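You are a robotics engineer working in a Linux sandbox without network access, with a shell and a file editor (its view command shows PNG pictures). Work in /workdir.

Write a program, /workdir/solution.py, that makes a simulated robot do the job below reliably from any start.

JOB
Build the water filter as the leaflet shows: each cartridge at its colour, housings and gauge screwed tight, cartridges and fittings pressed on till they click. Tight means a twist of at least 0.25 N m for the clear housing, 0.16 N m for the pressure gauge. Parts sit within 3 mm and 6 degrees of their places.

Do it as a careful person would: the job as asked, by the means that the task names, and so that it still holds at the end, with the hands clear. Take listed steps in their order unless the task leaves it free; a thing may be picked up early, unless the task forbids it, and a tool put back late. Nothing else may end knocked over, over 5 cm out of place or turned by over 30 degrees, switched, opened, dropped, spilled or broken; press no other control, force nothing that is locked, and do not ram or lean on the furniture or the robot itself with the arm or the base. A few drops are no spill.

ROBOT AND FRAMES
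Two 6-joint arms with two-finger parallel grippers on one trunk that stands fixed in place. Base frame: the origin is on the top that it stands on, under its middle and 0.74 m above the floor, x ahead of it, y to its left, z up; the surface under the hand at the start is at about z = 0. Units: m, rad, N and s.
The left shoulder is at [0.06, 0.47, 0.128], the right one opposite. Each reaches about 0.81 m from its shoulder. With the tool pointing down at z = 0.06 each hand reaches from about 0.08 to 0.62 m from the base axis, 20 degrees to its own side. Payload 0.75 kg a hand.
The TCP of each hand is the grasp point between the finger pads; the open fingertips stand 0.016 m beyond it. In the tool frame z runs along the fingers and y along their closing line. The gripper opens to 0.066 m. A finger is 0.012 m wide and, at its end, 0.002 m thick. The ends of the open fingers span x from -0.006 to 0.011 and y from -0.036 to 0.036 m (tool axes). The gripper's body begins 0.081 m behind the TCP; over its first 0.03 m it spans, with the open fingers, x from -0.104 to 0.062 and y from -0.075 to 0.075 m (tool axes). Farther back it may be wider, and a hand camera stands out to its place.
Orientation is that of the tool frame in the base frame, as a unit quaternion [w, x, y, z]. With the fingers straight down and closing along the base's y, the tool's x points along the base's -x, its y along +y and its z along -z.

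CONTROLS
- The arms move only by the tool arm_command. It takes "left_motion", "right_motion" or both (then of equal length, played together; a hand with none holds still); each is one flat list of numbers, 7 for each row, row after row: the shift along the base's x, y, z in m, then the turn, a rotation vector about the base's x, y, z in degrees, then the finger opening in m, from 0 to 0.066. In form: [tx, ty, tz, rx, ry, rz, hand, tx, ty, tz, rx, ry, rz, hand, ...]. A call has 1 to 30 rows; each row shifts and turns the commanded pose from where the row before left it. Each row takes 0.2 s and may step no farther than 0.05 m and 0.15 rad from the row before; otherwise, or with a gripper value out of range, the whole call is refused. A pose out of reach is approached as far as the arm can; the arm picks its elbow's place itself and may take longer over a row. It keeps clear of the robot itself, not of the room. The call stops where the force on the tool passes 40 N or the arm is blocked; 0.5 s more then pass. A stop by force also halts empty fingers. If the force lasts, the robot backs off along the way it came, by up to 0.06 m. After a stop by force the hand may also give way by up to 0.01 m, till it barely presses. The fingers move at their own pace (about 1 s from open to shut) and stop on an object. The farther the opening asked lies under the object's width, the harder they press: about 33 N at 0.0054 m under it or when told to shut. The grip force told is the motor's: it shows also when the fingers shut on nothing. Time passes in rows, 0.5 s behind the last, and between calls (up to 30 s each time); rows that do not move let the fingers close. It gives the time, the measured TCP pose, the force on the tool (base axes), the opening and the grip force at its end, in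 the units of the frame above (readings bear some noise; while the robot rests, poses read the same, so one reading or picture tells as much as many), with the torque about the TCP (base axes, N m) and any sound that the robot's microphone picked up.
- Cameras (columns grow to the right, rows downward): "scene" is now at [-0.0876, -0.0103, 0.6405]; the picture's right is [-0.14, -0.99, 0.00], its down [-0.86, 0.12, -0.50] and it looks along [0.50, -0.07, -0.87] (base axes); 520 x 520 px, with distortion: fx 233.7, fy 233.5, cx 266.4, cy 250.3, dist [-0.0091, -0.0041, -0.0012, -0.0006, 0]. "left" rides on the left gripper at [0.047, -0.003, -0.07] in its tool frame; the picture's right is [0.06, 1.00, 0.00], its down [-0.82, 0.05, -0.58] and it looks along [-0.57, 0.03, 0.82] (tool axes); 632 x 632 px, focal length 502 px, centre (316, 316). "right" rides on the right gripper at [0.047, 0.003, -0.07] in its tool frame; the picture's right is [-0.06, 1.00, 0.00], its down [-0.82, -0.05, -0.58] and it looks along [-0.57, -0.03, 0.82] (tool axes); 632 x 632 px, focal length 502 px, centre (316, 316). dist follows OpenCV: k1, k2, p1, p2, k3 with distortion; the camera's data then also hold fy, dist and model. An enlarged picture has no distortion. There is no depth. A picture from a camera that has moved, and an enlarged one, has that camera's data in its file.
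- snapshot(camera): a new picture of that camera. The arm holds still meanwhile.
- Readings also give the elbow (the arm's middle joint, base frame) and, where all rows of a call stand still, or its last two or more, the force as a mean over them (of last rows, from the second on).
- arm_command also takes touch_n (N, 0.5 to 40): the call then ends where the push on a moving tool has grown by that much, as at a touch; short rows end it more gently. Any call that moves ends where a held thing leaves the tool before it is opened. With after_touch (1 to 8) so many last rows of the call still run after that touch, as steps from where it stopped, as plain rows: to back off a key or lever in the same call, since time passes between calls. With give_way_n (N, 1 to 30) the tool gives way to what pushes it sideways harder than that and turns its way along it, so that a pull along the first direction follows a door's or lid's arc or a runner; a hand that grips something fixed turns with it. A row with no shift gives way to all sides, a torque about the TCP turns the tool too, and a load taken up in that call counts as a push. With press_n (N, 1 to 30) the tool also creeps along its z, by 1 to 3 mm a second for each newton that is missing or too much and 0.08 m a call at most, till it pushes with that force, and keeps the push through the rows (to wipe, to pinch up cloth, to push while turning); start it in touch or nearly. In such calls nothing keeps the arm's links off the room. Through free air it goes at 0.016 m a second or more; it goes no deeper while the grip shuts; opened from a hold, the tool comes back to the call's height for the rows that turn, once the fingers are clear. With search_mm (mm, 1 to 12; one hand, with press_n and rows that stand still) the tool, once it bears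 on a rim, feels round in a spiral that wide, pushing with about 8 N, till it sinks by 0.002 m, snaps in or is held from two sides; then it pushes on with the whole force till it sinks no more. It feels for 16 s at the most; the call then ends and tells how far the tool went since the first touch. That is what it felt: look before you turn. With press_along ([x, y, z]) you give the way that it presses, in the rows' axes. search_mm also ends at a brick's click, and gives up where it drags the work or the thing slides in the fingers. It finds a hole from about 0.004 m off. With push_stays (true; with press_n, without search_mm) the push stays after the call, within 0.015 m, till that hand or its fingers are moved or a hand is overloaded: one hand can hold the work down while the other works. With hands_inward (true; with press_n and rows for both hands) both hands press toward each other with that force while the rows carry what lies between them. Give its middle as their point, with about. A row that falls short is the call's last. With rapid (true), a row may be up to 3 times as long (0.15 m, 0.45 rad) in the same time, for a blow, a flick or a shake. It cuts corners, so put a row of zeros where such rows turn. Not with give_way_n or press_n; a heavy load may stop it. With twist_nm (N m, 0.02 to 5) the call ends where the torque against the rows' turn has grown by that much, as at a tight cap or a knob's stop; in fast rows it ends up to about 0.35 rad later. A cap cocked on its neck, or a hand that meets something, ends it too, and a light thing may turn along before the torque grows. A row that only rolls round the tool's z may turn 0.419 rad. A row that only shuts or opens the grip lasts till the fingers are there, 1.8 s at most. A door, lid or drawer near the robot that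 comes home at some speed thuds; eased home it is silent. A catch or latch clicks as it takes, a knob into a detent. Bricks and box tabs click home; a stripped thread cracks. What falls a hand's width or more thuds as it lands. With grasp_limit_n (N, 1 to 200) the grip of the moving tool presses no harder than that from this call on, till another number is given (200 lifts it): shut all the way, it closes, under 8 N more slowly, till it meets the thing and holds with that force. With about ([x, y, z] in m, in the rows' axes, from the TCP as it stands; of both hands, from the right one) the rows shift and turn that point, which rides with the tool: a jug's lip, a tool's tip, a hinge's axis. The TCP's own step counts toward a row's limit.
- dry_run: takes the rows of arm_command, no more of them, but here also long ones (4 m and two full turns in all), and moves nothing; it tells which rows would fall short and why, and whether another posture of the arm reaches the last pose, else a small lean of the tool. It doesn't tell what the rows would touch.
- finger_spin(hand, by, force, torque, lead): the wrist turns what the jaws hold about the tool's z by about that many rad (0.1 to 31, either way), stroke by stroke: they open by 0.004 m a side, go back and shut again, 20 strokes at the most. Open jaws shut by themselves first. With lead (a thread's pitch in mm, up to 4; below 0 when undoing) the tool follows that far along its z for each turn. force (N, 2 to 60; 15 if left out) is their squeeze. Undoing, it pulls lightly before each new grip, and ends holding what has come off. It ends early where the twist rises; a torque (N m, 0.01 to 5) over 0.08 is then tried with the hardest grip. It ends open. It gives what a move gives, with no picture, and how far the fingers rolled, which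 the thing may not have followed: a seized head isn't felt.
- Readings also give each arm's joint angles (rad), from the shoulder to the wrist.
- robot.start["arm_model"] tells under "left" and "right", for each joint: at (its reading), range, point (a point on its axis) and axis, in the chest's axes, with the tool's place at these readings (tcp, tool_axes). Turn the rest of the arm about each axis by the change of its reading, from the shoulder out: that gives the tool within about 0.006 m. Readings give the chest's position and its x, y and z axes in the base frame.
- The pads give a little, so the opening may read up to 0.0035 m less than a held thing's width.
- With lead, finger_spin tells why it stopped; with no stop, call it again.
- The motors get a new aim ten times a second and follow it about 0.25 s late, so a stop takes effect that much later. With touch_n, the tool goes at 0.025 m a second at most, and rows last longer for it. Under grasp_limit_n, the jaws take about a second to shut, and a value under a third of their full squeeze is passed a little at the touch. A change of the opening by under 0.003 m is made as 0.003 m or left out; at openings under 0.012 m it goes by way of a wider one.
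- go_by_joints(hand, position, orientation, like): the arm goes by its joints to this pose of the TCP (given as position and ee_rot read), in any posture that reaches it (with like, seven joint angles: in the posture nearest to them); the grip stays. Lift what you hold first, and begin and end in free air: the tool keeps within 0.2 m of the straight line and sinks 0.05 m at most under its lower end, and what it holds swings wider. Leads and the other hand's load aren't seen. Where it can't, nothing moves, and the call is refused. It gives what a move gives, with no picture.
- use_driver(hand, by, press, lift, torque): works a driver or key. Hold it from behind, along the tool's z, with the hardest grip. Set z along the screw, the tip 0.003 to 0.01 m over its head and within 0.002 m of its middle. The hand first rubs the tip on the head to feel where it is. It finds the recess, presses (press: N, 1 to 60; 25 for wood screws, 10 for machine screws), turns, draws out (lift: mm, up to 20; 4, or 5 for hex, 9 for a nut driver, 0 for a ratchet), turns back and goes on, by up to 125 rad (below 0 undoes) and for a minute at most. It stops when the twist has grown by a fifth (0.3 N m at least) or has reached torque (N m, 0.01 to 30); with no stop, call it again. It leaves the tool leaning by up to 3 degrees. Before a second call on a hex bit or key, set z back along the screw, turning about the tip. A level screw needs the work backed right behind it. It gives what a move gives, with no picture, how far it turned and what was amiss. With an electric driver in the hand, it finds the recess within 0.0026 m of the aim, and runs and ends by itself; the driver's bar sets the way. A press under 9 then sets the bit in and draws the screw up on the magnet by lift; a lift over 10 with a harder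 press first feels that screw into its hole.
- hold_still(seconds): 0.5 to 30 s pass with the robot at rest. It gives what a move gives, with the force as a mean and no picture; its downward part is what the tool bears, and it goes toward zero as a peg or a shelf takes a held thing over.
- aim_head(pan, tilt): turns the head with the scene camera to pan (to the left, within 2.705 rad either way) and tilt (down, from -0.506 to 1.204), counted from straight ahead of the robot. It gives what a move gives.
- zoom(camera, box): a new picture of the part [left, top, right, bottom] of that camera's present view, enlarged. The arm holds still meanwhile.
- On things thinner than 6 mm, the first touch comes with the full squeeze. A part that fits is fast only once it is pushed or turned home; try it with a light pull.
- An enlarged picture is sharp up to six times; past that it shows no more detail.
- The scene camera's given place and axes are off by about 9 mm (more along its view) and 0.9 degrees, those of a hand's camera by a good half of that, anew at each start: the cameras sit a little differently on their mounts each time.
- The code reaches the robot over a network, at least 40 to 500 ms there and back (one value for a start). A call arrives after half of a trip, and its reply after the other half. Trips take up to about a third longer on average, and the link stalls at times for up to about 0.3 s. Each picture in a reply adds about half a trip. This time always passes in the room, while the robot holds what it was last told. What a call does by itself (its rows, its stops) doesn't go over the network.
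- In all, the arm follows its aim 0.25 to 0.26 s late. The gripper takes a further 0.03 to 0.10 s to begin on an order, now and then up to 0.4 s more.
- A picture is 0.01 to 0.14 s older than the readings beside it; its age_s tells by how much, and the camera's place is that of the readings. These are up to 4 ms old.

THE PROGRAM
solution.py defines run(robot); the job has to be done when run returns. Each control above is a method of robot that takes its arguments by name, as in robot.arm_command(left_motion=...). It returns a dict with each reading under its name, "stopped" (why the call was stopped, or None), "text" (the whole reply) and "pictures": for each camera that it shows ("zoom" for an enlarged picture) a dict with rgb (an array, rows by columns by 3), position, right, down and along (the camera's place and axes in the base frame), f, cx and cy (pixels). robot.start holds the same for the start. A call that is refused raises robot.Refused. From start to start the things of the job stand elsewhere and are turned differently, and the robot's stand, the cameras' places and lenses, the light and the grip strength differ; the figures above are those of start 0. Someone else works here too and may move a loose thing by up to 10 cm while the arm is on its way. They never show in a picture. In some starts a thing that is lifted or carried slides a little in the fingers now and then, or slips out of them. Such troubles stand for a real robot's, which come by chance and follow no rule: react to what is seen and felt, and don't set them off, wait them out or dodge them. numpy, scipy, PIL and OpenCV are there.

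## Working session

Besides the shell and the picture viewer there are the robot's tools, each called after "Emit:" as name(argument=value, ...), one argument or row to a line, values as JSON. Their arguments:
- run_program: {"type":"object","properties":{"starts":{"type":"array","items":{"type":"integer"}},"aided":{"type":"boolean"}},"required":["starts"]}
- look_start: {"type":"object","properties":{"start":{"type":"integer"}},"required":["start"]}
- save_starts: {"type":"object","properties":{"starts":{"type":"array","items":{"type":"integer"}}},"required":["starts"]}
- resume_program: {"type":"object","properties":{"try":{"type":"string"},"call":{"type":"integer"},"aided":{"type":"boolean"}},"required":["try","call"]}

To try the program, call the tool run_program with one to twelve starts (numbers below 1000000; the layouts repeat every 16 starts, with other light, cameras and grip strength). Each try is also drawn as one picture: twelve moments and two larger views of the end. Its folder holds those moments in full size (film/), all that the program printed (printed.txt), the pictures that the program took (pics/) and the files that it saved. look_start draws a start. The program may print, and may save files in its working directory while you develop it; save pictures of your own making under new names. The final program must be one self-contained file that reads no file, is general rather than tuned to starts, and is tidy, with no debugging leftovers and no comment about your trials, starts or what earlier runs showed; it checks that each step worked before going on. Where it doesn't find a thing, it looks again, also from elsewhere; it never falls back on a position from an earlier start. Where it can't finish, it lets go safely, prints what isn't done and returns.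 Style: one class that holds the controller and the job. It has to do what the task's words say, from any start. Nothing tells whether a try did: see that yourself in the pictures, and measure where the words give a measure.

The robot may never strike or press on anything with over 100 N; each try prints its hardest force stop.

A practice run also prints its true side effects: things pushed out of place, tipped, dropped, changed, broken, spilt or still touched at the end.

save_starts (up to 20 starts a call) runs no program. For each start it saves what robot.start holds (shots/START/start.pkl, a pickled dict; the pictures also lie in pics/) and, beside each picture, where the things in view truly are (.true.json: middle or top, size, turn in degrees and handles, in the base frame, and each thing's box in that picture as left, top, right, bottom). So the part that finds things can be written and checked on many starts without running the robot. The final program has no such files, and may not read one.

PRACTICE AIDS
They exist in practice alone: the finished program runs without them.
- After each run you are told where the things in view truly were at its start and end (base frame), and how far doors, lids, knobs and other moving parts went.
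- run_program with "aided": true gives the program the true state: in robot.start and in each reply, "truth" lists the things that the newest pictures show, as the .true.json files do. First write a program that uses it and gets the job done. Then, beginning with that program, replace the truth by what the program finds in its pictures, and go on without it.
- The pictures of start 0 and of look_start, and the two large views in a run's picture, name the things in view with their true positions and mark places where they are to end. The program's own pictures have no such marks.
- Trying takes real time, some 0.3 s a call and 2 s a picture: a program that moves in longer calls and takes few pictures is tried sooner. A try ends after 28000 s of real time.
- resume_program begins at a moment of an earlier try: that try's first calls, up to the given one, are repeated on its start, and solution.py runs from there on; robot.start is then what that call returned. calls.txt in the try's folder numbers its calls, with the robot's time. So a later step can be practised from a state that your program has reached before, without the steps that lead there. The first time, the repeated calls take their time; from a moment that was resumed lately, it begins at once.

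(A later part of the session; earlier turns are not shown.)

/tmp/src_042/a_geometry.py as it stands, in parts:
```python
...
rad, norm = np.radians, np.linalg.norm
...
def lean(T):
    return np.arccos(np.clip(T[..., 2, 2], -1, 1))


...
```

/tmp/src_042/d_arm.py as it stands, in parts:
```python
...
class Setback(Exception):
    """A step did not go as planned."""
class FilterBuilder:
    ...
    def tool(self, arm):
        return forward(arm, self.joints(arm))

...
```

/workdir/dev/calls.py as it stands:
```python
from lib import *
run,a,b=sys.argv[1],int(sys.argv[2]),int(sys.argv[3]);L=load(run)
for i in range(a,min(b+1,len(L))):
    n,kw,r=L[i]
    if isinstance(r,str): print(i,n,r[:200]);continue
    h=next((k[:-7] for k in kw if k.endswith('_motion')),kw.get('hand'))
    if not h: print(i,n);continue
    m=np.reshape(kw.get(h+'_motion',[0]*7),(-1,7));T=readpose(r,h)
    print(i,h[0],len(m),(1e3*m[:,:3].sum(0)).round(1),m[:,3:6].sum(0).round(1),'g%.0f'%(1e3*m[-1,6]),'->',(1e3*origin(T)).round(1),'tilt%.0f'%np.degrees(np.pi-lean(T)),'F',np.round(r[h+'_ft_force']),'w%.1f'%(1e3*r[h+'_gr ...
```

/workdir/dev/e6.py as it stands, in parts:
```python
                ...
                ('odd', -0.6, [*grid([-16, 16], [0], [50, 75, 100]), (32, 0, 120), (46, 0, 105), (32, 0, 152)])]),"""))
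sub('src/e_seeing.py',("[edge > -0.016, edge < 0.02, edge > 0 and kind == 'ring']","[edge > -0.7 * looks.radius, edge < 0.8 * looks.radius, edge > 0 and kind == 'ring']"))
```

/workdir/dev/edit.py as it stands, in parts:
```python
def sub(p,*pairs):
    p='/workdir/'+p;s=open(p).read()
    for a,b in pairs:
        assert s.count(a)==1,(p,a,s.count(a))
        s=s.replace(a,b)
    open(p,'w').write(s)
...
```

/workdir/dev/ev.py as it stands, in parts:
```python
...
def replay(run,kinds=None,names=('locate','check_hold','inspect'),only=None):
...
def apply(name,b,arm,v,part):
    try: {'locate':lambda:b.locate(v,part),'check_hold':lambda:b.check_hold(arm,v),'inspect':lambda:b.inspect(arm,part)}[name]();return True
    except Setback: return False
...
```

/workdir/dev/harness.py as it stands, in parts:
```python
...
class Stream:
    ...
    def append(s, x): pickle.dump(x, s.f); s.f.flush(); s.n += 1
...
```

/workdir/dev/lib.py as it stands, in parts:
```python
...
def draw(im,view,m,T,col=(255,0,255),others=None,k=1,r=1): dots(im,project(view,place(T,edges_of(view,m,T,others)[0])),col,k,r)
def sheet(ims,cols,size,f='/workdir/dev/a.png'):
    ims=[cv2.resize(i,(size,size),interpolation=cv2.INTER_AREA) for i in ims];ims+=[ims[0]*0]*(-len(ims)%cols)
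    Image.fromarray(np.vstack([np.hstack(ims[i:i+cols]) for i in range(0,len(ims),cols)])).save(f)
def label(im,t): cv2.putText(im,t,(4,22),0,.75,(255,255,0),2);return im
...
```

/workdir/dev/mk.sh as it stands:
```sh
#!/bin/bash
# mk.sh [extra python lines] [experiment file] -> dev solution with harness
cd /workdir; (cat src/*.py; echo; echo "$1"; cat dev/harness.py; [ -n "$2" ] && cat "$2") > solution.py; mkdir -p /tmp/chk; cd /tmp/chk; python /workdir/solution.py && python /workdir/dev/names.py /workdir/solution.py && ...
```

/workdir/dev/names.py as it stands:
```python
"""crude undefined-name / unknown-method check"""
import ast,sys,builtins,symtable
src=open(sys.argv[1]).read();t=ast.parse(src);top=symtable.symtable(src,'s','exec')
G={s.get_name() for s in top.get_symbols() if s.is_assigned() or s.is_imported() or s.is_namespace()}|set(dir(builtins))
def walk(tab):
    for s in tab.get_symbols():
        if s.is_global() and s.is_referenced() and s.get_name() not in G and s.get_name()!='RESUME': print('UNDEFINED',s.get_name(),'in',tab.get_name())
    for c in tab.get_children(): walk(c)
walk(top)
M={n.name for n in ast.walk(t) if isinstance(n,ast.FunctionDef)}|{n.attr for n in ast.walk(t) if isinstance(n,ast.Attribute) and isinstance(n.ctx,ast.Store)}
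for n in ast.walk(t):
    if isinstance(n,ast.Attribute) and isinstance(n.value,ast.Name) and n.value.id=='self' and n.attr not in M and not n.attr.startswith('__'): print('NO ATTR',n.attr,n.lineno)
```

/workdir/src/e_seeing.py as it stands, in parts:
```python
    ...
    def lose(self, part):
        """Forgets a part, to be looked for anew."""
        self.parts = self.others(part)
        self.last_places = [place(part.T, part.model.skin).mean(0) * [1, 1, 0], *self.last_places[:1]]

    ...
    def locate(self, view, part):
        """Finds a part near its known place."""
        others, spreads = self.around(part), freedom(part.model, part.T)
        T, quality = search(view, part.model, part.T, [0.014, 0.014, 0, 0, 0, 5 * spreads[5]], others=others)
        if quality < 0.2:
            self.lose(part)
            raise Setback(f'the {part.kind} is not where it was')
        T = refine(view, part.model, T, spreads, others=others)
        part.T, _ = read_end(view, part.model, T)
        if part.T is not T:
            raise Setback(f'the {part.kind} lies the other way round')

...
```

```bash
cd /workdir/dev; cat > e7.py <<'E'
from edit import *
sub('src/e_seeing.py', ("        if quality < 0.2:\n            self.lose(part)\n            raise Setback(f'the {part.kind} is not where it was')", "        if quality < (0.1 if lean(part.T) > rad(15) else 0.2):\n            self.lose(part)\n            raise Setback(f'the {part.kind} is not where it was')"))
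E
python e7.py; sed -i '1a FilterBuilder.look_over=lambda s,t:None' t64.py; cat t80.py | head -30
(time python t64.py 0 2 > /tmp/t64.out 2>&1) 2>/tmp/t64.time & (SRC=/tmp/src_042 python t80.py spout > /tmp/t80b.out 2>&1) ; wait; tail -c 2500 /tmp/t64.out; tail -3 /tmp/t80b.out; cat /tmp/t64.time
```

```text
from ev import *
import collections
R=collections.defaultdict(list)
for run in sorted(glob.glob('/workdir/runs/03[679]_*')):
    run=run.split('/')[-1]
    try:
      for name,s,b,arm,v,part in replay(run,sys.argv[1].split(',')):
        if lean(part.T)>.5: continue
        try: {'locate':lambda:b.locate(v,part),'check_hold':lambda:b.check_hold(arm,v),'inspect':lambda:b.view_seat(v,part)}[name]();ok=1
        except Setback: ok=0
        except AttributeError: continue
        e=trueerr(b,s,part)
        if e=='-': continue
        err=np.array(e[1:e.index(']')].split(),float);q=score(v,part.model,part.T[None],max(.0002/pixel_size(v,part.T),1))[0]
        R[name].append([*err,np.degrees(lean(part.T)),q,ok])
        if not ok or abs(err).max()>4: print(run,s.i,name,ok,e,'q%.2f'%q)
    except (FileNotFoundError,IndexError): pass
for n,x in R.items():
    x=np.array(x);print(n,len(x),'mean',x.mean(0).round(2),'sd',x.std(0).round(2),'minq',x[:,4].min().round(2))
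129 gauge 90 miss0 sus[18, 503, 541] 0.4s id 0.8s gauge L93 e[-0.  3. -1.]
129 wheel 180 miss0 sus[5, 527, 130, 447] 0.4s id 0.5s wheel L180 e[-1.  1.  1.]
129 housing 0 miss0 sus[54, 315, 21, 205] 0.4s id 0.9s housing L0 e[ 0. -1.  1.]
130 wheel 180 miss1 sus[4, 4, 245, 286] 0.4s id 0.5s wheel L180 e[-1.  1. -0.]
130 green c 90 miss1 sus[2, 254, 166, 554] 0.4s id 0.9s green cartridge L91 e[4. 0. 1.]
131 knob 180 miss0 sus[4, 734, 251, 211] 0.4s id 1.1s knob L180 e[ 1.  0. -2.]
131 elbow 97 miss0 sus[6, 6, 351, 394] 0.4s id 1.7s elbow L97 e[ 0. -1.  2.]
132 gauge 90 miss0 sus[11, 478, 588, 7] 0.4s id 1.1s gauge L91 e[-2. -4. -1.]
132 wheel 83 miss0 sus[426, 1, 331] 0.4s id 0.5s wheel L90 e[ 1.  0. -0.]
132 black c 0 miss0 sus[20, 541, 298, 168] 0.4s id 1.0s black cartridge L0 e[-1. -1. -0.]
137 knob 0 miss0 sus[5, 496, 481, 226] 0.4s id 1.1s knob L0 e[ 2. -0. -3.]
137 elbow 97 miss0 sus[4, 203, 449, 439] 0.3s id 1.7s elbow L96 e[-0.  2.  2.]
139 gauge 180 miss0 sus[16, 547] 0.4s id 0.9s gauge L180 e[-1. -1. -2.]
139 wheel 180 miss0 sus[6, 477, 368, 200] 0.4s id 0.4s wheel L180 e[0. 0. 1.]
locate 25 mean [32.04 22.91 19.7   0.01  0.13  0.48] sd [ 81.31 177.94  32.26   0.03   0.43   0.5 ] minq -0.59
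inspect 7 mean [12.26 -0.9   8.39  0.09  0.33  1.  ] sd [33.71  2.43 23.63  0.06  0.26  0.  ] minq -0.07
check_hold 16 mean [-0.73  1.39  1.24  1.15  0.46  1.  ] sd [1.6  1.15 1.01 1.17 0.06 0.  ] minq 0.37

real	0m25.787s
user	0m24.310s
sys	0m0.859s
```

```bash
cd /workdir; rm -rf /tmp/src_043; cp -r src /tmp/src_043; dev/mk.sh; df -h /workdir | tail -1
```

```text
1901 /workdir/solution.py
/dev/vda        252G   12G   70G  15% /
```

Emit:
run_program(
  starts=[203,204,198,205,207,208,209,206],
)

```text
start 203: the program ran to its end; ended at 1652 s after 830 calls; force stops 0; side effects: none; picture: runs/043_start203/film.png
truly, at the start (base frame, m): red seal ring middle [0.527, 0.011, 0.015], turned -91.0 degrees; red seal ring middle [0.525, -0.061, 0.015], turned -91.0 degrees; red seal ring middle [0.524, -0.133, 0.015], turned -91.0 degrees; white cartridge middle [0.289, 0.22, 0.044], turned -16.0 degrees; clear housing middle [0.209, -0.325, 0.064], turned -99.0 degrees; black cartridge middle [0.14, 0.141, 0.044], turned -6.0 degrees; clear housing middle [0.414, -0.325, 0.064], turned -124.0 degrees; green cartridge middle [0.429, 0.205, 0.044], turned -105.0 degrees; clear housing middle [0.524, -0.224, 0.064], turned -164.0 degrees; inlet elbow middle [0.37, 0.363, 0.018], turned -85.0 degrees; blue knob middle [0.309, -0.444, 0.014], turned 18.0 degrees; swan neck spout middle [0.166, -0.061, 0.07], turned -138.0 degrees; yellow month wheel middle [0.158, 0.356, 0.007], turned 166.0 degrees; pressure gauge middle [0.374, 0.274, 0.017], turned -60.0 degrees; foot flange middle [0.355, -0.63, 0.006], turned -90.0 degrees; valve cartridge middle [0.355, -0.72, 0.03], turned -90.0 degrees
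truly, at the end (base frame, m): red seal ring middle [0.382, -0.131, 0.036], turned -61.0 degrees; red seal ring middle [0.384, -0.05, 0.036], turned -54.0 degrees; red seal ring middle [0.384, 0.032, 0.036], turned -68.0 degrees; white cartridge middle [0.385, 0.033, 0.097], turned -33.0 degrees; clear housing middle [0.385, 0.033, 0.103], turned 121.0 degrees; black cartridge middle [0.384, -0.049, 0.097], turned -52.0 degrees; clear housing middle [0.383, -0.131, 0.103], turned 67.0 degrees; green cartridge middle [0.383, -0.131, 0.097], turned -171.0 degrees; clear housing middle [0.384, -0.049, 0.103], turned 43.0 degrees; inlet elbow middle [0.4, 0.116, 0.051], turned -90.0 degrees; blue knob middle [0.324, -0.201, 0.047], turned 50.0 degrees; swan neck spout middle [0.396, -0.233, 0.104], turned -93.0 degrees; yellow month wheel middle [0.318, -0.049, 0.04], turned 7.0 degrees; pressure gauge middle [0.327, 0.103, 0.05], turned -90.0 degrees; foot gasket middle [0.265, -0.61, 0.014], turned -90.0 degrees; slip ring middle [0.265, -0.68, 0.016], turned -90.0 degrees
The filter is built.
cpu 242 468 MB

start 204: the program ran to its end; ended at 3441 s after 1207 calls; force stops 0; side effects: none; picture: runs/043_start204/film.png
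truly, at the start (base frame, m): red seal ring middle [0.526, -0.011, 0.015], turned -93.0 degrees; red seal ring middle [0.523, -0.083, 0.015], turned -93.0 degrees; red seal ring middle [0.519, -0.155, 0.015], turned -93.0 degrees; white cartridge middle [0.357, 0.257, 0.044], turned -96.0 degrees; clear housing middle [0.229, -0.266, 0.064], turned 130.0 degrees; black cartridge middle [0.15, 0.136, 0.044], turned 47.0 degrees; clear housing middle [0.342, -0.303, 0.064], turned -97.0 degrees; green cartridge middle [0.391, 0.194, 0.044], turned -81.0 degrees; clear housing middle [0.553, -0.323, 0.064], turned 13.0 degrees; inlet elbow middle [0.151, 0.305, 0.018], turned -141.0 degrees; blue knob middle [0.318, -0.422, 0.014], turned -120.0 degrees; swan neck spout middle [0.32, -0.509, 0.07], turned -67.0 degrees; yellow month wheel middle [0.363, 0.311, 0.007], turned 11.0 degrees; pressure gauge middle [0.355, 0.397, 0.017], turned 89.0 degrees; valve cartridge middle [0.355, -0.72, 0.03], turned -90.0 degrees; foot flange middle [0.355, -0.63, 0.006], turned -90.0 degrees
truly, at the end (base frame, m): red seal ring middle [0.383, -0.131, 0.036], turned 119.0 degrees; red seal ring middle [0.384, -0.049, 0.036], turned -53.0 degrees; red seal ring middle [0.384, 0.032, 0.036], turned -52.0 degrees; white cartridge middle [0.384, 0.033, 0.097], turned -125.0 degrees; clear housing middle [0.384, 0.033, 0.103], turned -12.0 degrees; black cartridge middle [0.383, -0.049, 0.097], turned 16.0 degrees; clear housing middle [0.383, -0.131, 0.103], turned 96.0 degrees; green cartridge middle [0.383, -0.131, 0.097], turned -148.0 degrees; clear housing middle [0.383, -0.049, 0.103], turned -133.0 degrees; inlet elbow middle [0.4, 0.116, 0.051], turned -91.0 degrees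; blue knob middle [0.324, -0.201, 0.047], turned 164.0 degrees; swan neck spout middle [0.361, -0.458, 0.07], turned -149.0 degrees; yellow month wheel middle [0.317, -0.049, 0.04], turned 53.0 degrees; pressure gauge middle [0.326, 0.103, 0.05], turned 47.0 degrees; foot gasket middle [0.263, -0.61, 0.014], turned -89.0 degrees; slip ring middle [0.264, -0.68, 0.016], turned -90.0 degrees
spout: the right arm stopped: stopped in row 5 (right hand): the held thing left the tool; the commanded pose is now the measured one
spout: no loose spout is in sight
spout: the right arm stopped: stopped in row 5 (right hand): the held thing left the tool; the commanded pose is now the measured one
spout: the spout does not lie in the fingers as it should
spout: the spout does not lie in the fingers as it should
spout: the spout does not lie in the fingers as it should
spout: the spout is not where it was
spout: the spout does not lie in the fingers as it should
spout: the spout is not where it was
Not done: spout
cpu 1798 392 MB

start 198: the program ran to its end; ended at 1803 s after 837 calls; force stops 0; side effects: none; picture: runs/043_start198/film.png
truly, at the start (base frame, m): red seal ring middle [0.431, 0.017, 0.015], turned -105.0 degrees; red seal ring middle [0.412, -0.053, 0.015], turned -105.0 degrees; red seal ring middle [0.394, -0.123, 0.015], turned -105.0 degrees; white cartridge middle [0.299, 0.267, 0.044], turned -119.0 degrees; clear housing middle [0.039, -0.102, 0.064], turned -45.0 degrees; black cartridge middle [0.089, 0.335, 0.044], turned 94.0 degrees; clear housing middle [0.176, -0.281, 0.064], turned -113.0 degrees; green cartridge middle [0.393, 0.15, 0.044], turned -103.0 degrees; clear housing middle [0.371, -0.254, 0.064],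 turned 32.0 degrees; inlet elbow middle [0.087, 0.207, 0.018], turned 96.0 degrees; blue knob middle [0.212, -0.464, 0.014], turned -13.0 degrees; swan neck spout middle [0.485, -0.295, 0.07], turned -150.0 degrees; yellow month wheel middle [0.185, 0.424, 0.007], turned -115.0 degrees; pressure gauge middle [0.314, 0.341, 0.017], turned -64.0 degrees; filter base middle [0.265, 0.0, 0.035], turned -90.0 degrees; ring rest middle [0.412, -0.053, 0.006], turned -105.0 degrees
truly, at the end (base frame, m): red seal ring middle [0.284, 0.082, 0.036], turned -46.0 degrees; red seal ring middle [0.284, -0.081, 0.036], turned -102.0 degrees; red seal ring middle [0.285, 0.0, 0.036], turned -94.0 degrees; white cartridge middle [0.284, 0.082, 0.097], turned -138.0 degrees; clear housing middle [0.284, 0.082, 0.103], turned 165.0 degrees; black cartridge middle [0.284, 0.0, 0.097], turned 3.0 degrees; clear housing middle [0.284, 0.0, 0.103], turned 61.0 degrees; green cartridge middle [0.285, -0.082, 0.097], turned -120.0 degrees; clear housing middle [0.285, -0.082, 0.103], turned -127.0 degrees; inlet elbow middle [0.299, 0.166, 0.051], turned -90.0 degrees; blue knob middle [0.227, -0.152, 0.047], turned 44.0 degrees; swan neck spout middle [0.3, -0.183, 0.104], turned -90.0 degrees; yellow month wheel middle [0.218, 0.0, 0.04], turned -132.0 degrees; pressure gauge middle [0.226, 0.152, 0.05], turned -55.0 degrees; foot gasket middle [0.165, -0.56, 0.014], turned -90.0 degrees; foot flange middle [0.255, -0.58, 0.006], turned -90.0 degrees
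wheel: the wheel is not where it was
black cartridge: the left arm stopped: out of reach
black cartridge: the left arm stopped: out of reach
black cartridge: the left arm stopped: out of reach
black cartridge: the left arm stopped: out of reach
black cartridge: the left arm stopped: out of reach
black cartridge: the left arm stopped: out of reach
black cartridge: the left arm stopped: out of reach
The filter is built.
cpu 255 459 MB

start 205: the program ran to its end; ended at 2019 s after 884 calls; force stops 0; side effects: none; picture: runs/043_start205/film.png
truly, at the start (base frame, m): red seal ring middle [0.534, -0.023, 0.015], turned -91.0 degrees; red seal ring middle [0.533, -0.095, 0.015], turned -91.0 degrees; red seal ring middle [0.533, -0.167, 0.015], turned -91.0 degrees; white cartridge middle [0.408, 0.244, 0.044], turned 131.0 degrees; clear housing middle [0.053, -0.312, 0.064], turned 51.0 degrees; black cartridge middle [0.199, 0.177, 0.044], turned -84.0 degrees; clear housing middle [0.313, -0.368, 0.064], turned 96.0 degrees; green cartridge middle [0.481, 0.064, 0.044], turned -64.0 degrees; clear housing middle [0.442, -0.326, 0.064], turned 118.0 degrees; inlet elbow middle [0.157, 0.1, 0.018], turned 145.0 degrees; swan neck spout middle [0.193, -0.317, 0.07], turned -158.0 degrees; yellow month wheel middle [0.21, 0.317, 0.007], turned -14.0 degrees; pressure gauge middle [0.475, 0.343, 0.017], turned -119.0 degrees; filter base middle [0.365, -0.05, 0.035], turned -90.0 degrees; ring rest middle [0.533, -0.095, 0.006], turned -91.0 degrees; leaflet middle [0.629, 0.27, 0.133], turned -90.0 degrees
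truly, at the end (base frame, m): red seal ring middle [0.382, -0.134, 0.036], turned -71.0 degrees; red seal ring middle [0.383, -0.052, 0.036], turned -50.0 degrees; red seal ring middle [0.384, 0.03, 0.036], turned -102.0 degrees; white cartridge middle [0.384, 0.03, 0.097], turned 107.0 degrees; clear housing middle [0.382, -0.134, 0.103], turned 169.0 degrees; black cartridge middle [0.383, -0.052, 0.097], turned 80.0 degrees; clear housing middle [0.384, 0.03, 0.103], turned -33.0 degrees; green cartridge middle [0.382, -0.134, 0.097], turned -146.0 degrees; clear housing middle [0.383, -0.052, 0.103], turned -38.0 degrees; inlet elbow middle [0.4, 0.114, 0.051], turned -91.0 degrees; blue knob middle [0.324, -0.203, 0.047], turned 69.0 degrees; swan neck spout middle [0.398, -0.236, 0.104], turned -87.0 degrees; yellow month wheel middle [0.317, -0.051, 0.04], turned -17.0 degrees; pressure gauge middle [0.327, 0.101, 0.05], turned -165.0 degrees; foot gasket middle [0.265, -0.61, 0.014], turned -90.0 degrees; slip ring middle [0.265, -0.68, 0.016], turned -90.0 degrees
The filter is built.
cpu 263 462 MB

start 207: the program ran to its end; ended at 2350 s after 945 calls; force stops 0; side effects: none; picture: runs/043_start207/film.png
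truly, at the start (base frame, m): red seal ring middle [0.482, 0.093, 0.015], turned -91.0 degrees; red seal ring middle [0.481, 0.021, 0.015], turned -91.0 degrees; red seal ring middle [0.479, -0.051, 0.015], turned -91.0 degrees; white cartridge middle [0.408, 0.28, 0.044], turned 84.0 degrees; clear housing middle [0.25, -0.254, 0.064], turned 26.0 degrees; black cartridge middle [0.244, 0.232, 0.044], turned 153.0 degrees; clear housing middle [0.413, -0.287, 0.064], turned 34.0 degrees; green cartridge middle [0.476, 0.229, 0.044], turned 59.0 degrees; clear housing middle [0.55, -0.2, 0.064], turned -35.0 degrees; inlet elbow middle [0.138, 0.329, 0.018], turned 121.0 degrees; blue knob middle [0.057, -0.213, 0.014], turned -71.0 degrees; yellow month wheel middle [0.13, 0.048, 0.007], turned -39.0 degrees; pressure gauge middle [0.343, 0.418, 0.017], turned 158.0 degrees; filter base middle [0.365, 0.0, 0.035], turned -90.0 degrees; leaflet middle [0.629, 0.32, 0.133], turned -90.0 degrees; ring rest middle [0.481, 0.021, 0.006], turned -91.0 degrees
truly, at the end (base frame, m): red seal ring middle [0.382, 0.0, 0.036], turned -87.0 degrees; red seal ring middle [0.382, 0.083, 0.036], turned -123.0 degrees; red seal ring middle [0.383, -0.081, 0.036], turned -22.0 degrees; white cartridge middle [0.382, 0.082, 0.097], turned 71.0 degrees; clear housing middle [0.382, 0.082, 0.103], turned -126.0 degrees; black cartridge middle [0.383, 0.0, 0.097], turned 149.0 degrees; clear housing middle [0.383, -0.082, 0.103], turned -138.0 degrees; green cartridge middle [0.383, -0.082, 0.097], turned -5.0 degrees; clear housing middle [0.383, 0.0, 0.103], turned 136.0 degrees; inlet elbow middle [0.397, 0.166, 0.051], turned -90.0 degrees; blue knob middle [0.325, -0.152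, 0.047], turned -121.0 degrees; swan neck spout middle [0.399, -0.183, 0.104], turned -89.0 degrees; yellow month wheel middle [0.317, 0.0, 0.04], turned -94.0 degrees; pressure gauge middle [0.324, 0.152, 0.05], turned 129.0 degrees; foot gasket middle [0.265, -0.56, 0.014], turned -90.0 degrees; slip ring middle [0.265, -0.63, 0.016], turned -90.0 degrees
The filter is built.
cpu 1001 464 MB

start 208: the program ran to its end; ended at 1868 s after 865 calls; force stops 0; side effects: none; picture: runs/043_start208/film.png
truly, at the start (base frame, m): red seal ring middle [0.487, 0.001, 0.015], turned -79.0 degrees; red seal ring middle [0.5, -0.07, 0.015], turned -79.0 degrees; red seal ring middle [0.514, -0.141, 0.015], turned -79.0 degrees; white cartridge middle [0.298, 0.215, 0.044], turned 166.0 degrees; clear housing middle [0.238, -0.279, 0.064], turned -127.0 degrees; black cartridge middle [0.246, 0.097, 0.044], turned -93.0 degrees; clear housing middle [0.384, -0.32, 0.064], turned -69.0 degrees; green cartridge middle [0.456, 0.182, 0.044], turned 101.0 degrees; clear housing middle [0.516, -0.246, 0.064], turned 97.0 degrees; inlet elbow middle [0.174, 0.29, 0.018], turned 120.0 degrees; blue knob middle [0.492, -0.336, 0.014], turned -11.0 degrees; swan neck spout middle [0.293, -0.445, 0.07], turned 174.0 degrees; yellow month wheel middle [0.174, 0.22, 0.007], turned -121.0 degrees; pressure gauge middle [0.354, 0.334, 0.017], turned -21.0 degrees; filter base middle [0.365, -0.05, 0.035], turned -90.0 degrees; ring rest middle [0.5, -0.07, 0.006], turned -79.0 degrees
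truly, at the end (base frame, m): red seal ring middle [0.381, -0.131, 0.036], turned -67.0 degrees; red seal ring middle [0.381, 0.033, 0.036], turned -59.0 degrees; red seal ring middle [0.381, -0.05, 0.036], turned -69.0 degrees; white cartridge middle [0.381, 0.033, 0.097], turned 149.0 degrees; clear housing middle [0.381, -0.049, 0.103], turned 57.0 degrees; black cartridge middle [0.381, -0.049, 0.097], turned -94.0 degrees; clear housing middle [0.381, 0.033, 0.103], turned 170.0 degrees; green cartridge middle [0.382, -0.131, 0.097], turned 37.0 degrees; clear housing middle [0.382, -0.131, 0.103], turned -83.0 degrees; inlet elbow middle [0.395, 0.117, 0.051], turned -89.0 degrees; blue knob middle [0.324, -0.201, 0.047], turned 91.0 degrees; swan neck spout middle [0.397, -0.233, 0.104], turned -89.0 degrees; yellow month wheel middle [0.315, -0.049, 0.04], turned -106.0 degrees; pressure gauge middle [0.322, 0.103, 0.05], turned -42.0 degrees; foot gasket middle [0.265, -0.61, 0.014], turned -90.0 degrees; foot flange middle [0.355, -0.63, 0.006], turned -90.0 degrees
The filter is built.
cpu 250 464 MB

start 209: the program ran to its end; ended at 2273 s after 1032 calls; force stops 1, the hardest at 41 N; side effects: none; picture: runs/043_start209/film.png
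truly, at the start (base frame, m): red seal ring middle [0.475, 0.054, 0.015], turned -75.0 degrees; red seal ring middle [0.494, -0.015, 0.015], turned -75.0 degrees; red seal ring middle [0.513, -0.085, 0.015], turned -75.0 degrees; white cartridge middle [0.212, 0.302, 0.044], turned 68.0 degrees; clear housing middle [0.225, -0.388, 0.064], turned -47.0 degrees; black cartridge middle [0.164, 0.109, 0.044], turned -165.0 degrees; clear housing middle [0.237, -0.268, 0.064], turned -133.0 degrees; green cartridge middle [0.385, 0.249, 0.044], turned 101.0 degrees; clear housing middle [0.454, -0.22, 0.064], turned 11.0 degrees; inlet elbow middle [0.085, 0.193, 0.018], turned 46.0 degrees; blue knob middle [0.126, -0.218, 0.014], turned 171.0 degrees; swan neck spout middle [0.452, -0.369, 0.07], turned 27.0 degrees; yellow month wheel middle [0.325, 0.267, 0.007], turned 88.0 degrees; pressure gauge middle [0.367, 0.37, 0.017], turned 90.0 degrees; scrap tray middle [0.405, -0.64, 0.011], turned -90.0 degrees; valve cartridge middle [0.305, -0.67, 0.03], turned -90.0 degrees
truly, at the end (base frame, m): red seal ring middle [0.326, -0.006, 0.036], turned -35.0 degrees; red seal ring middle [0.323, -0.088, 0.036], turned -16.0 degrees; red seal ring middle [0.329, 0.076, 0.036], turned -71.0 degrees; white cartridge middle [0.33, 0.076, 0.097], turned 110.0 degrees; clear housing middle [0.326, -0.006, 0.103], turned 160.0 degrees; black cartridge middle [0.326, -0.006, 0.097], turned 139.0 degrees; clear housing middle [0.33, 0.076, 0.103], turned -178.0 degrees; green cartridge middle [0.323, -0.088, 0.097], turned -64.0 degrees; clear housing middle [0.323, -0.088, 0.103], turned 35.0 degrees; inlet elbow middle [0.348, 0.159, 0.051], turned -93.0 degrees;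 blue knob middle [0.262, -0.156, 0.047], turned 154.0 degrees; swan neck spout middle [0.333, -0.19, 0.104], turned -93.0 degrees; yellow month wheel middle [0.26, -0.003, 0.04], turned 83.0 degrees; pressure gauge middle [0.275, 0.148, 0.05], turned 51.0 degrees; foot gasket middle [0.215, -0.56, 0.014], turned -90.0 degrees; foot flange middle [0.305, -0.58, 0.006], turned -90.0 degrees
ring: the ring is not in the fingers
ring: the ring is not on its seat
ring: no loose ring is in sight
ring: the right arm stopped: stopped in row 9 (right hand): the force on the tool passed its limit at 41 N (the readings are from after the stop); the commanded pose is now the measured one
spout: the spout does not go onto its seat
The filter is built.
cpu 348 469 MB

start 206: the program ran to its end; ended at 1896 s after 826 calls; force stops 0; side effects: none; picture: runs/043_start206/film.png
truly, at the start (base frame, m): red seal ring middle [0.444, 0.057, 0.015], turned -91.0 degrees; red seal ring middle [0.443, -0.015, 0.015], turned -91.0 degrees; red seal ring middle [0.441, -0.087, 0.015], turned -91.0 degrees; white cartridge middle [0.318, 0.282, 0.044], turned -96.0 degrees; clear housing middle [0.167, -0.204, 0.064], turned -90.0 degrees; black cartridge middle [0.244, 0.251, 0.044], turned -84.0 degrees; clear housing middle [0.347, -0.286, 0.064], turned -145.0 degrees; green cartridge middle [0.432, 0.179, 0.044], turned 41.0 degrees; clear housing middle [0.543, -0.156, 0.064], turned 155.0 degrees; inlet elbow middle [0.128, 0.298, 0.018], turned 92.0 degrees; blue knob middle [0.529, -0.302, 0.014], turned -111.0 degrees; swan neck spout middle [0.429, -0.417, 0.07], turned -33.0 degrees; yellow month wheel middle [0.257, 0.396, 0.007], turned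 -46.0 degrees; pressure gauge middle [0.404, 0.336, 0.017], turned 57.0 degrees; scrap tray middle [0.405, -0.64, 0.011], turned -90.0 degrees; foot flange middle [0.305, -0.58, 0.006], turned -90.0 degrees
truly, at the end (base frame, m): red seal ring middle [0.335, 0.082, 0.036], turned -73.0 degrees; red seal ring middle [0.334, -0.083, 0.036], turned -29.0 degrees; red seal ring middle [0.335, 0.0, 0.036], turned -83.0 degrees; white cartridge middle [0.335, 0.081, 0.097], turned -125.0 degrees; clear housing middle [0.335, -0.083, 0.103], turned 76.0 degrees; black cartridge middle [0.335, -0.001, 0.097], turned -149.0 degrees; clear housing middle [0.335, 0.081, 0.103], turned 89.0 degrees; green cartridge middle [0.335, -0.083, 0.097], turned 22.0 degrees; clear housing middle [0.335, -0.001, 0.103], turned -3.0 degrees; inlet elbow middle [0.35, 0.165, 0.051], turned -91.0 degrees; blue knob middle [0.277, -0.153, 0.047], turned -99.0 degrees; swan neck spout middle [0.35, -0.184, 0.104], turned -90.0 degrees; yellow month wheel middle [0.269, -0.001, 0.04], turned -55.0 degrees; pressure gauge middle [0.277, 0.151, 0.05], turned 24.0 degrees; foot gasket middle [0.215, -0.56, 0.014], turned -90.0 degrees; slip ring middle [0.215, -0.63, 0.016], turned -90.0 degrees
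housing: the right arm stopped: stopped in row 5 (right hand): the held thing left the tool; the commanded pose is now the measured one
The filter is built.
cpu 256 461 MB
```

```bash
cd /workdir; cat dev/ts.sh; grep -n "== spout" runs/043_start204/trace.txt | head -2; awk '/== spout/{f=1} f' runs/043_start204/trace.txt | cut -c1-170 | head -150
```

```text
#!/bin/bash
# compact trace: ts.sh run [from] [to]
awk -v a=${2:-0} -v b=${3:-99999} '$1>=a && $1<=b' runs/$1/trace.txt | sed -E 's/^[0-9]+ +(settle|base_in|locate|check_hold|inspect|arm_|fing|survey|plan|follow_base|tighten)/\1/; s/\|row 5[^|]*//; s/the (left|right) went: /went/; s/check_hold/hold/; s/follow_base /F/; s/row [0-9]+ \((left|right) hand\): //; s/; the commanded.*//; s/settle /s/; s/base_in /B/; s/locate /loc /; s/survey missing \[\].*//; s/lean/L/; s/arm_ //; s/fing fingers //; s/stopped: the twist at the wrist rose to the torque asked for/TIGHT/; s/heard: //; s/ cpu[0-9]+//; s/ err/ /; s/ seat$//' | tr '\n' ' ' | sed -E 's/([0-9]+ == )/\n\1/g; s/  +/ /g'; echo
253:765 == spout t1534 cpu223
261:781 == spout t1563 cpu227
765 == spout t1534 cpu223
767   follow_base [-1.5 0.7 0.0] q0.74
769   survey missing [] q0.42
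769   plan right spout at [ 0.311 -0.483] tilt0 c1.5 seat
772   locate at[319.9 -509.2 70.1] lean0 q0.59
775   settle [-0.7 -0.7 -0.9]
778     arm_ row 5 (right hand): the held thing left the tool; the commanded pose is now the measured one
778 SETBACK the right arm stopped: stopped in row 5 (right hand): the held thing left the tool; the commanded pose is now the measured one
781 == spout t1563 cpu227
783   follow_base [-1.6 0.7 0.0] q0.74
788   examine [0.51 0.09] spout []
792   examine [ 0.32 -0.5 ]  []
796   examine [0.39 0.09]  []
801   examine [0.32 0.04]  []
804   examine [0.33 0.07]  []
807   examine [0.4  0.09]  []
811   examine [ 0.45 -0.05]  []
815   examine [0.45 0.04]  []
819   examine [ 0.45 -0.15]  []
822   examine [ 0.45 -0.15]  []
827   examine [ 0.45 -0.05]  []
830   examine [0.45 0.04]  []
833   examine [ 0.12 -0.42]  []
836   examine [ 0.12 -0.14]  []
840   examine [0.12 0.14]  []
843   examine [0.12 0.42]  []
847   examine [ 0.3  -0.42]  []
850   examine [ 0.3  -0.14]  []
854   examine [0.3  0.14]  []
857   examine [0.3  0.42]  []
861   examine [ 0.48 -0.42]  []
864   examine [ 0.48 -0.14]  []
868   examine [0.48 0.14]  []
871   examine [0.48 0.42]  []
872   survey missing ['spout'] q0.10
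872 SETBACK no loose spout is in sight
872 == spout t2419 cpu1308
873   follow_base [-1.6 0.7 0.0] q0.74
878   examine [0.51 0.09] spout []
882   examine [ 0.32 -0.5 ]  ['spout at[276.3 -557.1 13.0] lean96']
883   survey missing [] q0.11
883   plan right spout at [ 0.284 -0.481] tilt45 c2.5 relay[ 0.34 -0.44] L96>1 t52
886   locate at[275.5 -557.2 12.1] lean95 q0.46
889   settle [0.2 0.1 0.4]
895   settle [-1.2 0.4 -0.8]
899 == spout t2539 cpu1400
901   follow_base [-1.6 0.7 0.0] q0.74
906   examine [0.51 0.09] spout []
910   examine [ 0.36 -0.43]  ['spout at[409.3 -438.5 13.6] lean96']
911   survey missing [] q0.15
911   plan right spout at [ 0.348 -0.477] tilt45 c2.4 relay[ 0.34 -0.44] L96>1 t52
914   locate at[412.0 -439.2 11.9] lean95 q0.54
917   settle [0.3 0.0 0.3]
923   settle [-0.4 0.5 -1.0]
927 == spout t2633 cpu1446
929   follow_base [-1.6 0.7 0.0] q0.74
934   examine [ 0.36 -0.43] spout ['spout at[363.5 -429.1 69.8] lean0']
935   survey missing [] q-0.06
935   plan right spout at [ 0.342 -0.439] tilt0 c1.4 seat
938   locate at[363.4 -429.3 70.0] lean0 q0.65
941   settle [0.0 0.0 0.2]
945     arm_ row 5 (right hand): the held thing left the tool; the commanded pose is now the measured one
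945 SETBACK the right arm stopped: stopped in row 5 (right hand): the held thing left the tool; the commanded pose is now the measured one
948 == spout t2681 cpu1465
950   follow_base [-1.6 0.7 0.0] q0.74
955   examine [0.51 0.09] spout []
959   examine [ 0.38 -0.4 ]  ['spout at[419.9 -451.5 13.5] lean96']
960   survey missing [] q0.10
960   plan right spout at [ 0.346 -0.457] tilt45 c2.3 relay[ 0.34 -0.44] L96>1 t52
963   locate at[421.7 -451.6 11.7] lean95 q0.53
966   settle [0.3 0.5 -0.7]
972   settle [-0.6 -0.0 -0.8]
976 == spout t2774 cpu1512
978   follow_base [-1.6 0.7 0.0] q0.74
983   examine [ 0.36 -0.43] spout ['spout at[363.6 -430.0 69.5] lean0']
984   survey missing [] q-0.05
984   plan right spout at [ 0.341 -0.44 ] tilt8 c3.0 seat
987   locate at[363.6 -430.0 70.9] lean0 q0.43
991   settle [1.0 -0.3 0.7]
999 SETBACK the spout does not lie in the fingers as it should
1005   settle [0.3 0.3 -0.8]
1009 == spout t2863 cpu1532
1011   follow_base [-1.6 0.7 0.0] q0.74
1016   examine [ 0.36 -0.43] spout ['spout at[364.5 -429.5 69.5] lean0']
1017   survey missing [] q-0.04
1017   plan right spout at [ 0.342 -0.439] tilt8 c3.0 seat
1020   locate at[364.0 -428.4 71.1] lean0 q0.39
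1023   settle [-0.5 -0.7 -0.7]
1031   check_hold at[399.4 -233.2 149.8] lean22 w0.0079 q0.17
1034 SETBACK the spout does not lie in the fingers as it should
1040   settle [2.6 1.9 1.7]
1044 == spout t2949 cpu1552
1046   follow_base [-1.6 0.7 0.0] q0.74
1051   examine [0.51 0.09] spout []
1055   examine [ 0.36 -0.43]  []
1061   examine [ 0.36 -0.43]  ['spout at[352.8 -384.8 12.6] lean97']
1062   survey missing [] q0.43
1062   plan right spout at [ 0.309 -0.441] tilt45 c2.2 relay[ 0.34 -0.44] L97>0 t52
1065   locate at[353.0 -383.7 11.0] lean96 q0.45
1068   settle [0.7 0.4 0.7]
1074   settle [-0.8 0.3 0.1]
1078 == spout t3090 cpu1647
1080   follow_base [-1.6 0.7 0.0] q0.74
1085   examine [ 0.32 -0.45] spout ['spout at[319.9 -456.5 69.3] lean0']
1086   survey missing [] q-0.03
1086   plan right spout at [ 0.341 -0.439] tilt8 c2.7 seat
1089   locate at[320.0 -457.2 70.2] lean0 q0.34
1091   settle [-1.4 -0.1 0.4]
1098 SETBACK the spout does not lie in the fingers as it should
1104   settle [-2.0 -0.4 -0.4]
1108 == spout t3158 cpu1666
1110   follow_base [-1.6 0.7 0.0] q0.74
1115   examine [ 0.33 -0.45] spout ['spout at[322.9 -456.2 69.7] lean0']
1116   survey missing [] q-0.04
1116   plan right spout at [ 0.344 -0.439] tilt8 c2.7 seat
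1119 SETBACK the spout is not where it was
1119 == spout t3187 cpu1684
1121   follow_base [-1.6 0.7 0.0] q0.74
1126   examine [ 0.33 -0.45] spout ['spout at[322.8 -456.0 69.0] lean0']
1127   survey missing [] q-0.04
1127   plan right spout at [ 0.344 -0.439] tilt8 c2.7 seat
1130   locate at[322.4 -456.1 70.2] lean0 q0.21
1133   settle [0.8 -0.8 0.2]
1140   check_hold at[402.0 -234.7 148.0] lean24 w0.0079 q0.14
1143   check_hold at[397.4 -239.5 83.4] lean2 w0.0079 q0.26
1148 SETBACK the spout does not lie in the fingers as it should
1153   settle [0.5 -0.7 -0.6]
1157 == spout t3265 cpu1706
1159   follow_base [-1.6 0.7 0.0] q0.74
1164   examine [0.51 0.09] spout []
1168   examine [ 0.33 -0.45]  ['spout at[315.2 -508.3 28.3] lean111']
1169   survey missing [] q0.39
1169   plan right spout at [ 0.357 -0.449] tilt0 c14.7 relay[ 0.39 -0.45] L111>111 t0
1172 SETBACK the spout is not where it was
1172 == spout t3330 cpu1753
1174   follow_base [-1.6 0.7 0.0] q0.74
1179   examine [0.51 0.09] spout []
1186   examine [ 0.31 -0.53]  ['spout at[321.3 -510.4 10.9] lean98']
1187   survey missing [] q0.31
1187   plan right spout at [ 0.376 -0.458] tilt45 c2.6 relay[ 0.38 -0.44] L98>1 t52
1190   locate at[322.1 -510.4 10.1] lean98 q0.52
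1194   settle [1.3 0.7 -0.3]
1202   settle [0.6 0.4 -0.4]
```

View /workdir/runs/043_start204/film.png

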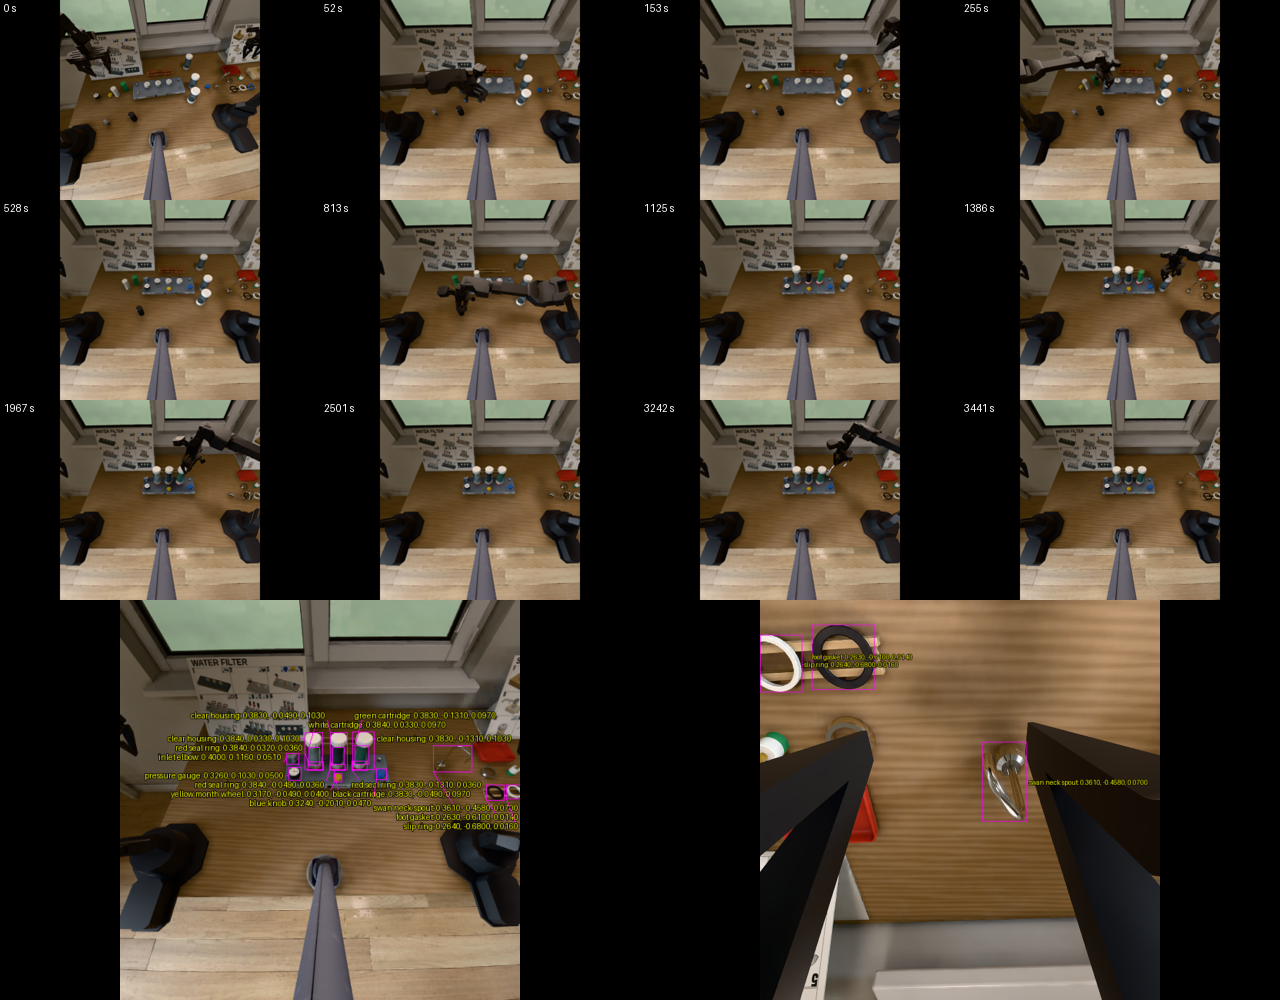

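```bash
cd /workdir/dev; python calls.py 043_start204 775 781 | cut -c1-260; python calls.py 043_start204 941 946 | cut -c1-260; cat > t93.py <<'E'
from ev import *
ims=[]
for name,s,b,arm,v,part in replay('043_start204',['spout'],('locate','check_hold')):
    if s.i<930 or lean(part.T)>1: continue
    T0=b.tool(arm)@arm.hold if name=='check_hold' else part.T
    ok=apply(name,b,arm,v,part);im=v.rgb.copy()
    draw(im,v,part.model,T0,(0,255,255),r=2)
    if ok: draw(im,v,part.model,part.T,r=2)
    ims.append(label(im,f'{s.i} {name[:5]} {ok}'))
sheet(ims,4,400)
E
python t93.py
```

```text
775 r 3 [ 2.9 -0.1 -1.3] [-0.  -1.1 -0. ] g32 -> [ 310.3 -488.6   86.9] tilt2 F [ 1. -1.  0.] w32.2  
776 r 1 [0. 0. 0.] [0 0 0] g0 -> [ 310.1 -488.5   86.4] tilt2 F [2. 0. 3.] w8.0  
777 r 6 [ 3.1 -0.3 22.6] [-0.1 -1.6 -0. ] g0 -> [ 310.4 -488.4  103.1] tilt3 F [ 1.  1. -4.] w8.0  
778 r 5 [ 0.6 -0.6 59.9] [-0.1  0.  -0.2] g0 -> [ 312.8 -488.3  160.9] tilt3 F [ 2. -0. -2.] w0.0  stopped in row 5 (right hand): the held thing left the tool; the comma
779 r 1 [0. 0. 0.] [0. 0. 0.] g32 -> [ 312.5 -488.3  161. ] tilt3 F [-0. -1.  0.] w32.0  
780 r 6 [-0.1 -0.  19.2] [-0.1 -0.8  0. ] g32 -> [ 312.6 -488.8  174.8] tilt3 F [ 0.  1. -3.] w32.0  
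781 r 5 [-2.5  0.4 76.3] [-0.  -0.3  0.1] g32 -> [ 309.5 -488.4  253. ] tilt3 F [-1. -0. -1.] w32.0  
941 r 2 [-0.1 -0.  -1.9] [ 0.  -0.3  0. ] g32 -> [ 344.3 -440.    87.9] tilt2 F [-0. -1.  2.] w32.0  
942 r 1 [0. 0. 0.] [0 0 0] g0 -> [ 344.3 -439.7   87.4] tilt2 F [ 1. -0.  4.] w8.0  
943 r 6 [ 2.5  0.2 23. ] [ 0.2 -1.5 -0.1] g0 -> [ 343.9 -438.8  101.8] tilt2 F [ 0.  1. -4.] w7.9  
944 r 5 [-1.7 -0.5 60.1] [-0.  -0.  -0.1] g0 -> [ 343.8 -439.2  161.4] tilt2 F [ 1. -0. -3.] w7.9  
945 r 24 [ 50.7 236.1  -5.1] [   6.8    2.6 -122.8] g0 -> [ 360.8 -401.8  163.8] tilt2 F [-2. -1. -2.] w0.0  stopped in row 5 (right hand): the held thing left the tool; the comma
946 r 1 [0. 0. 0.] [0. 0. 0.] g32 -> [ 361.  -402.2  163.9] tilt2 F [ 1.  0. -0.] w32.0  
```

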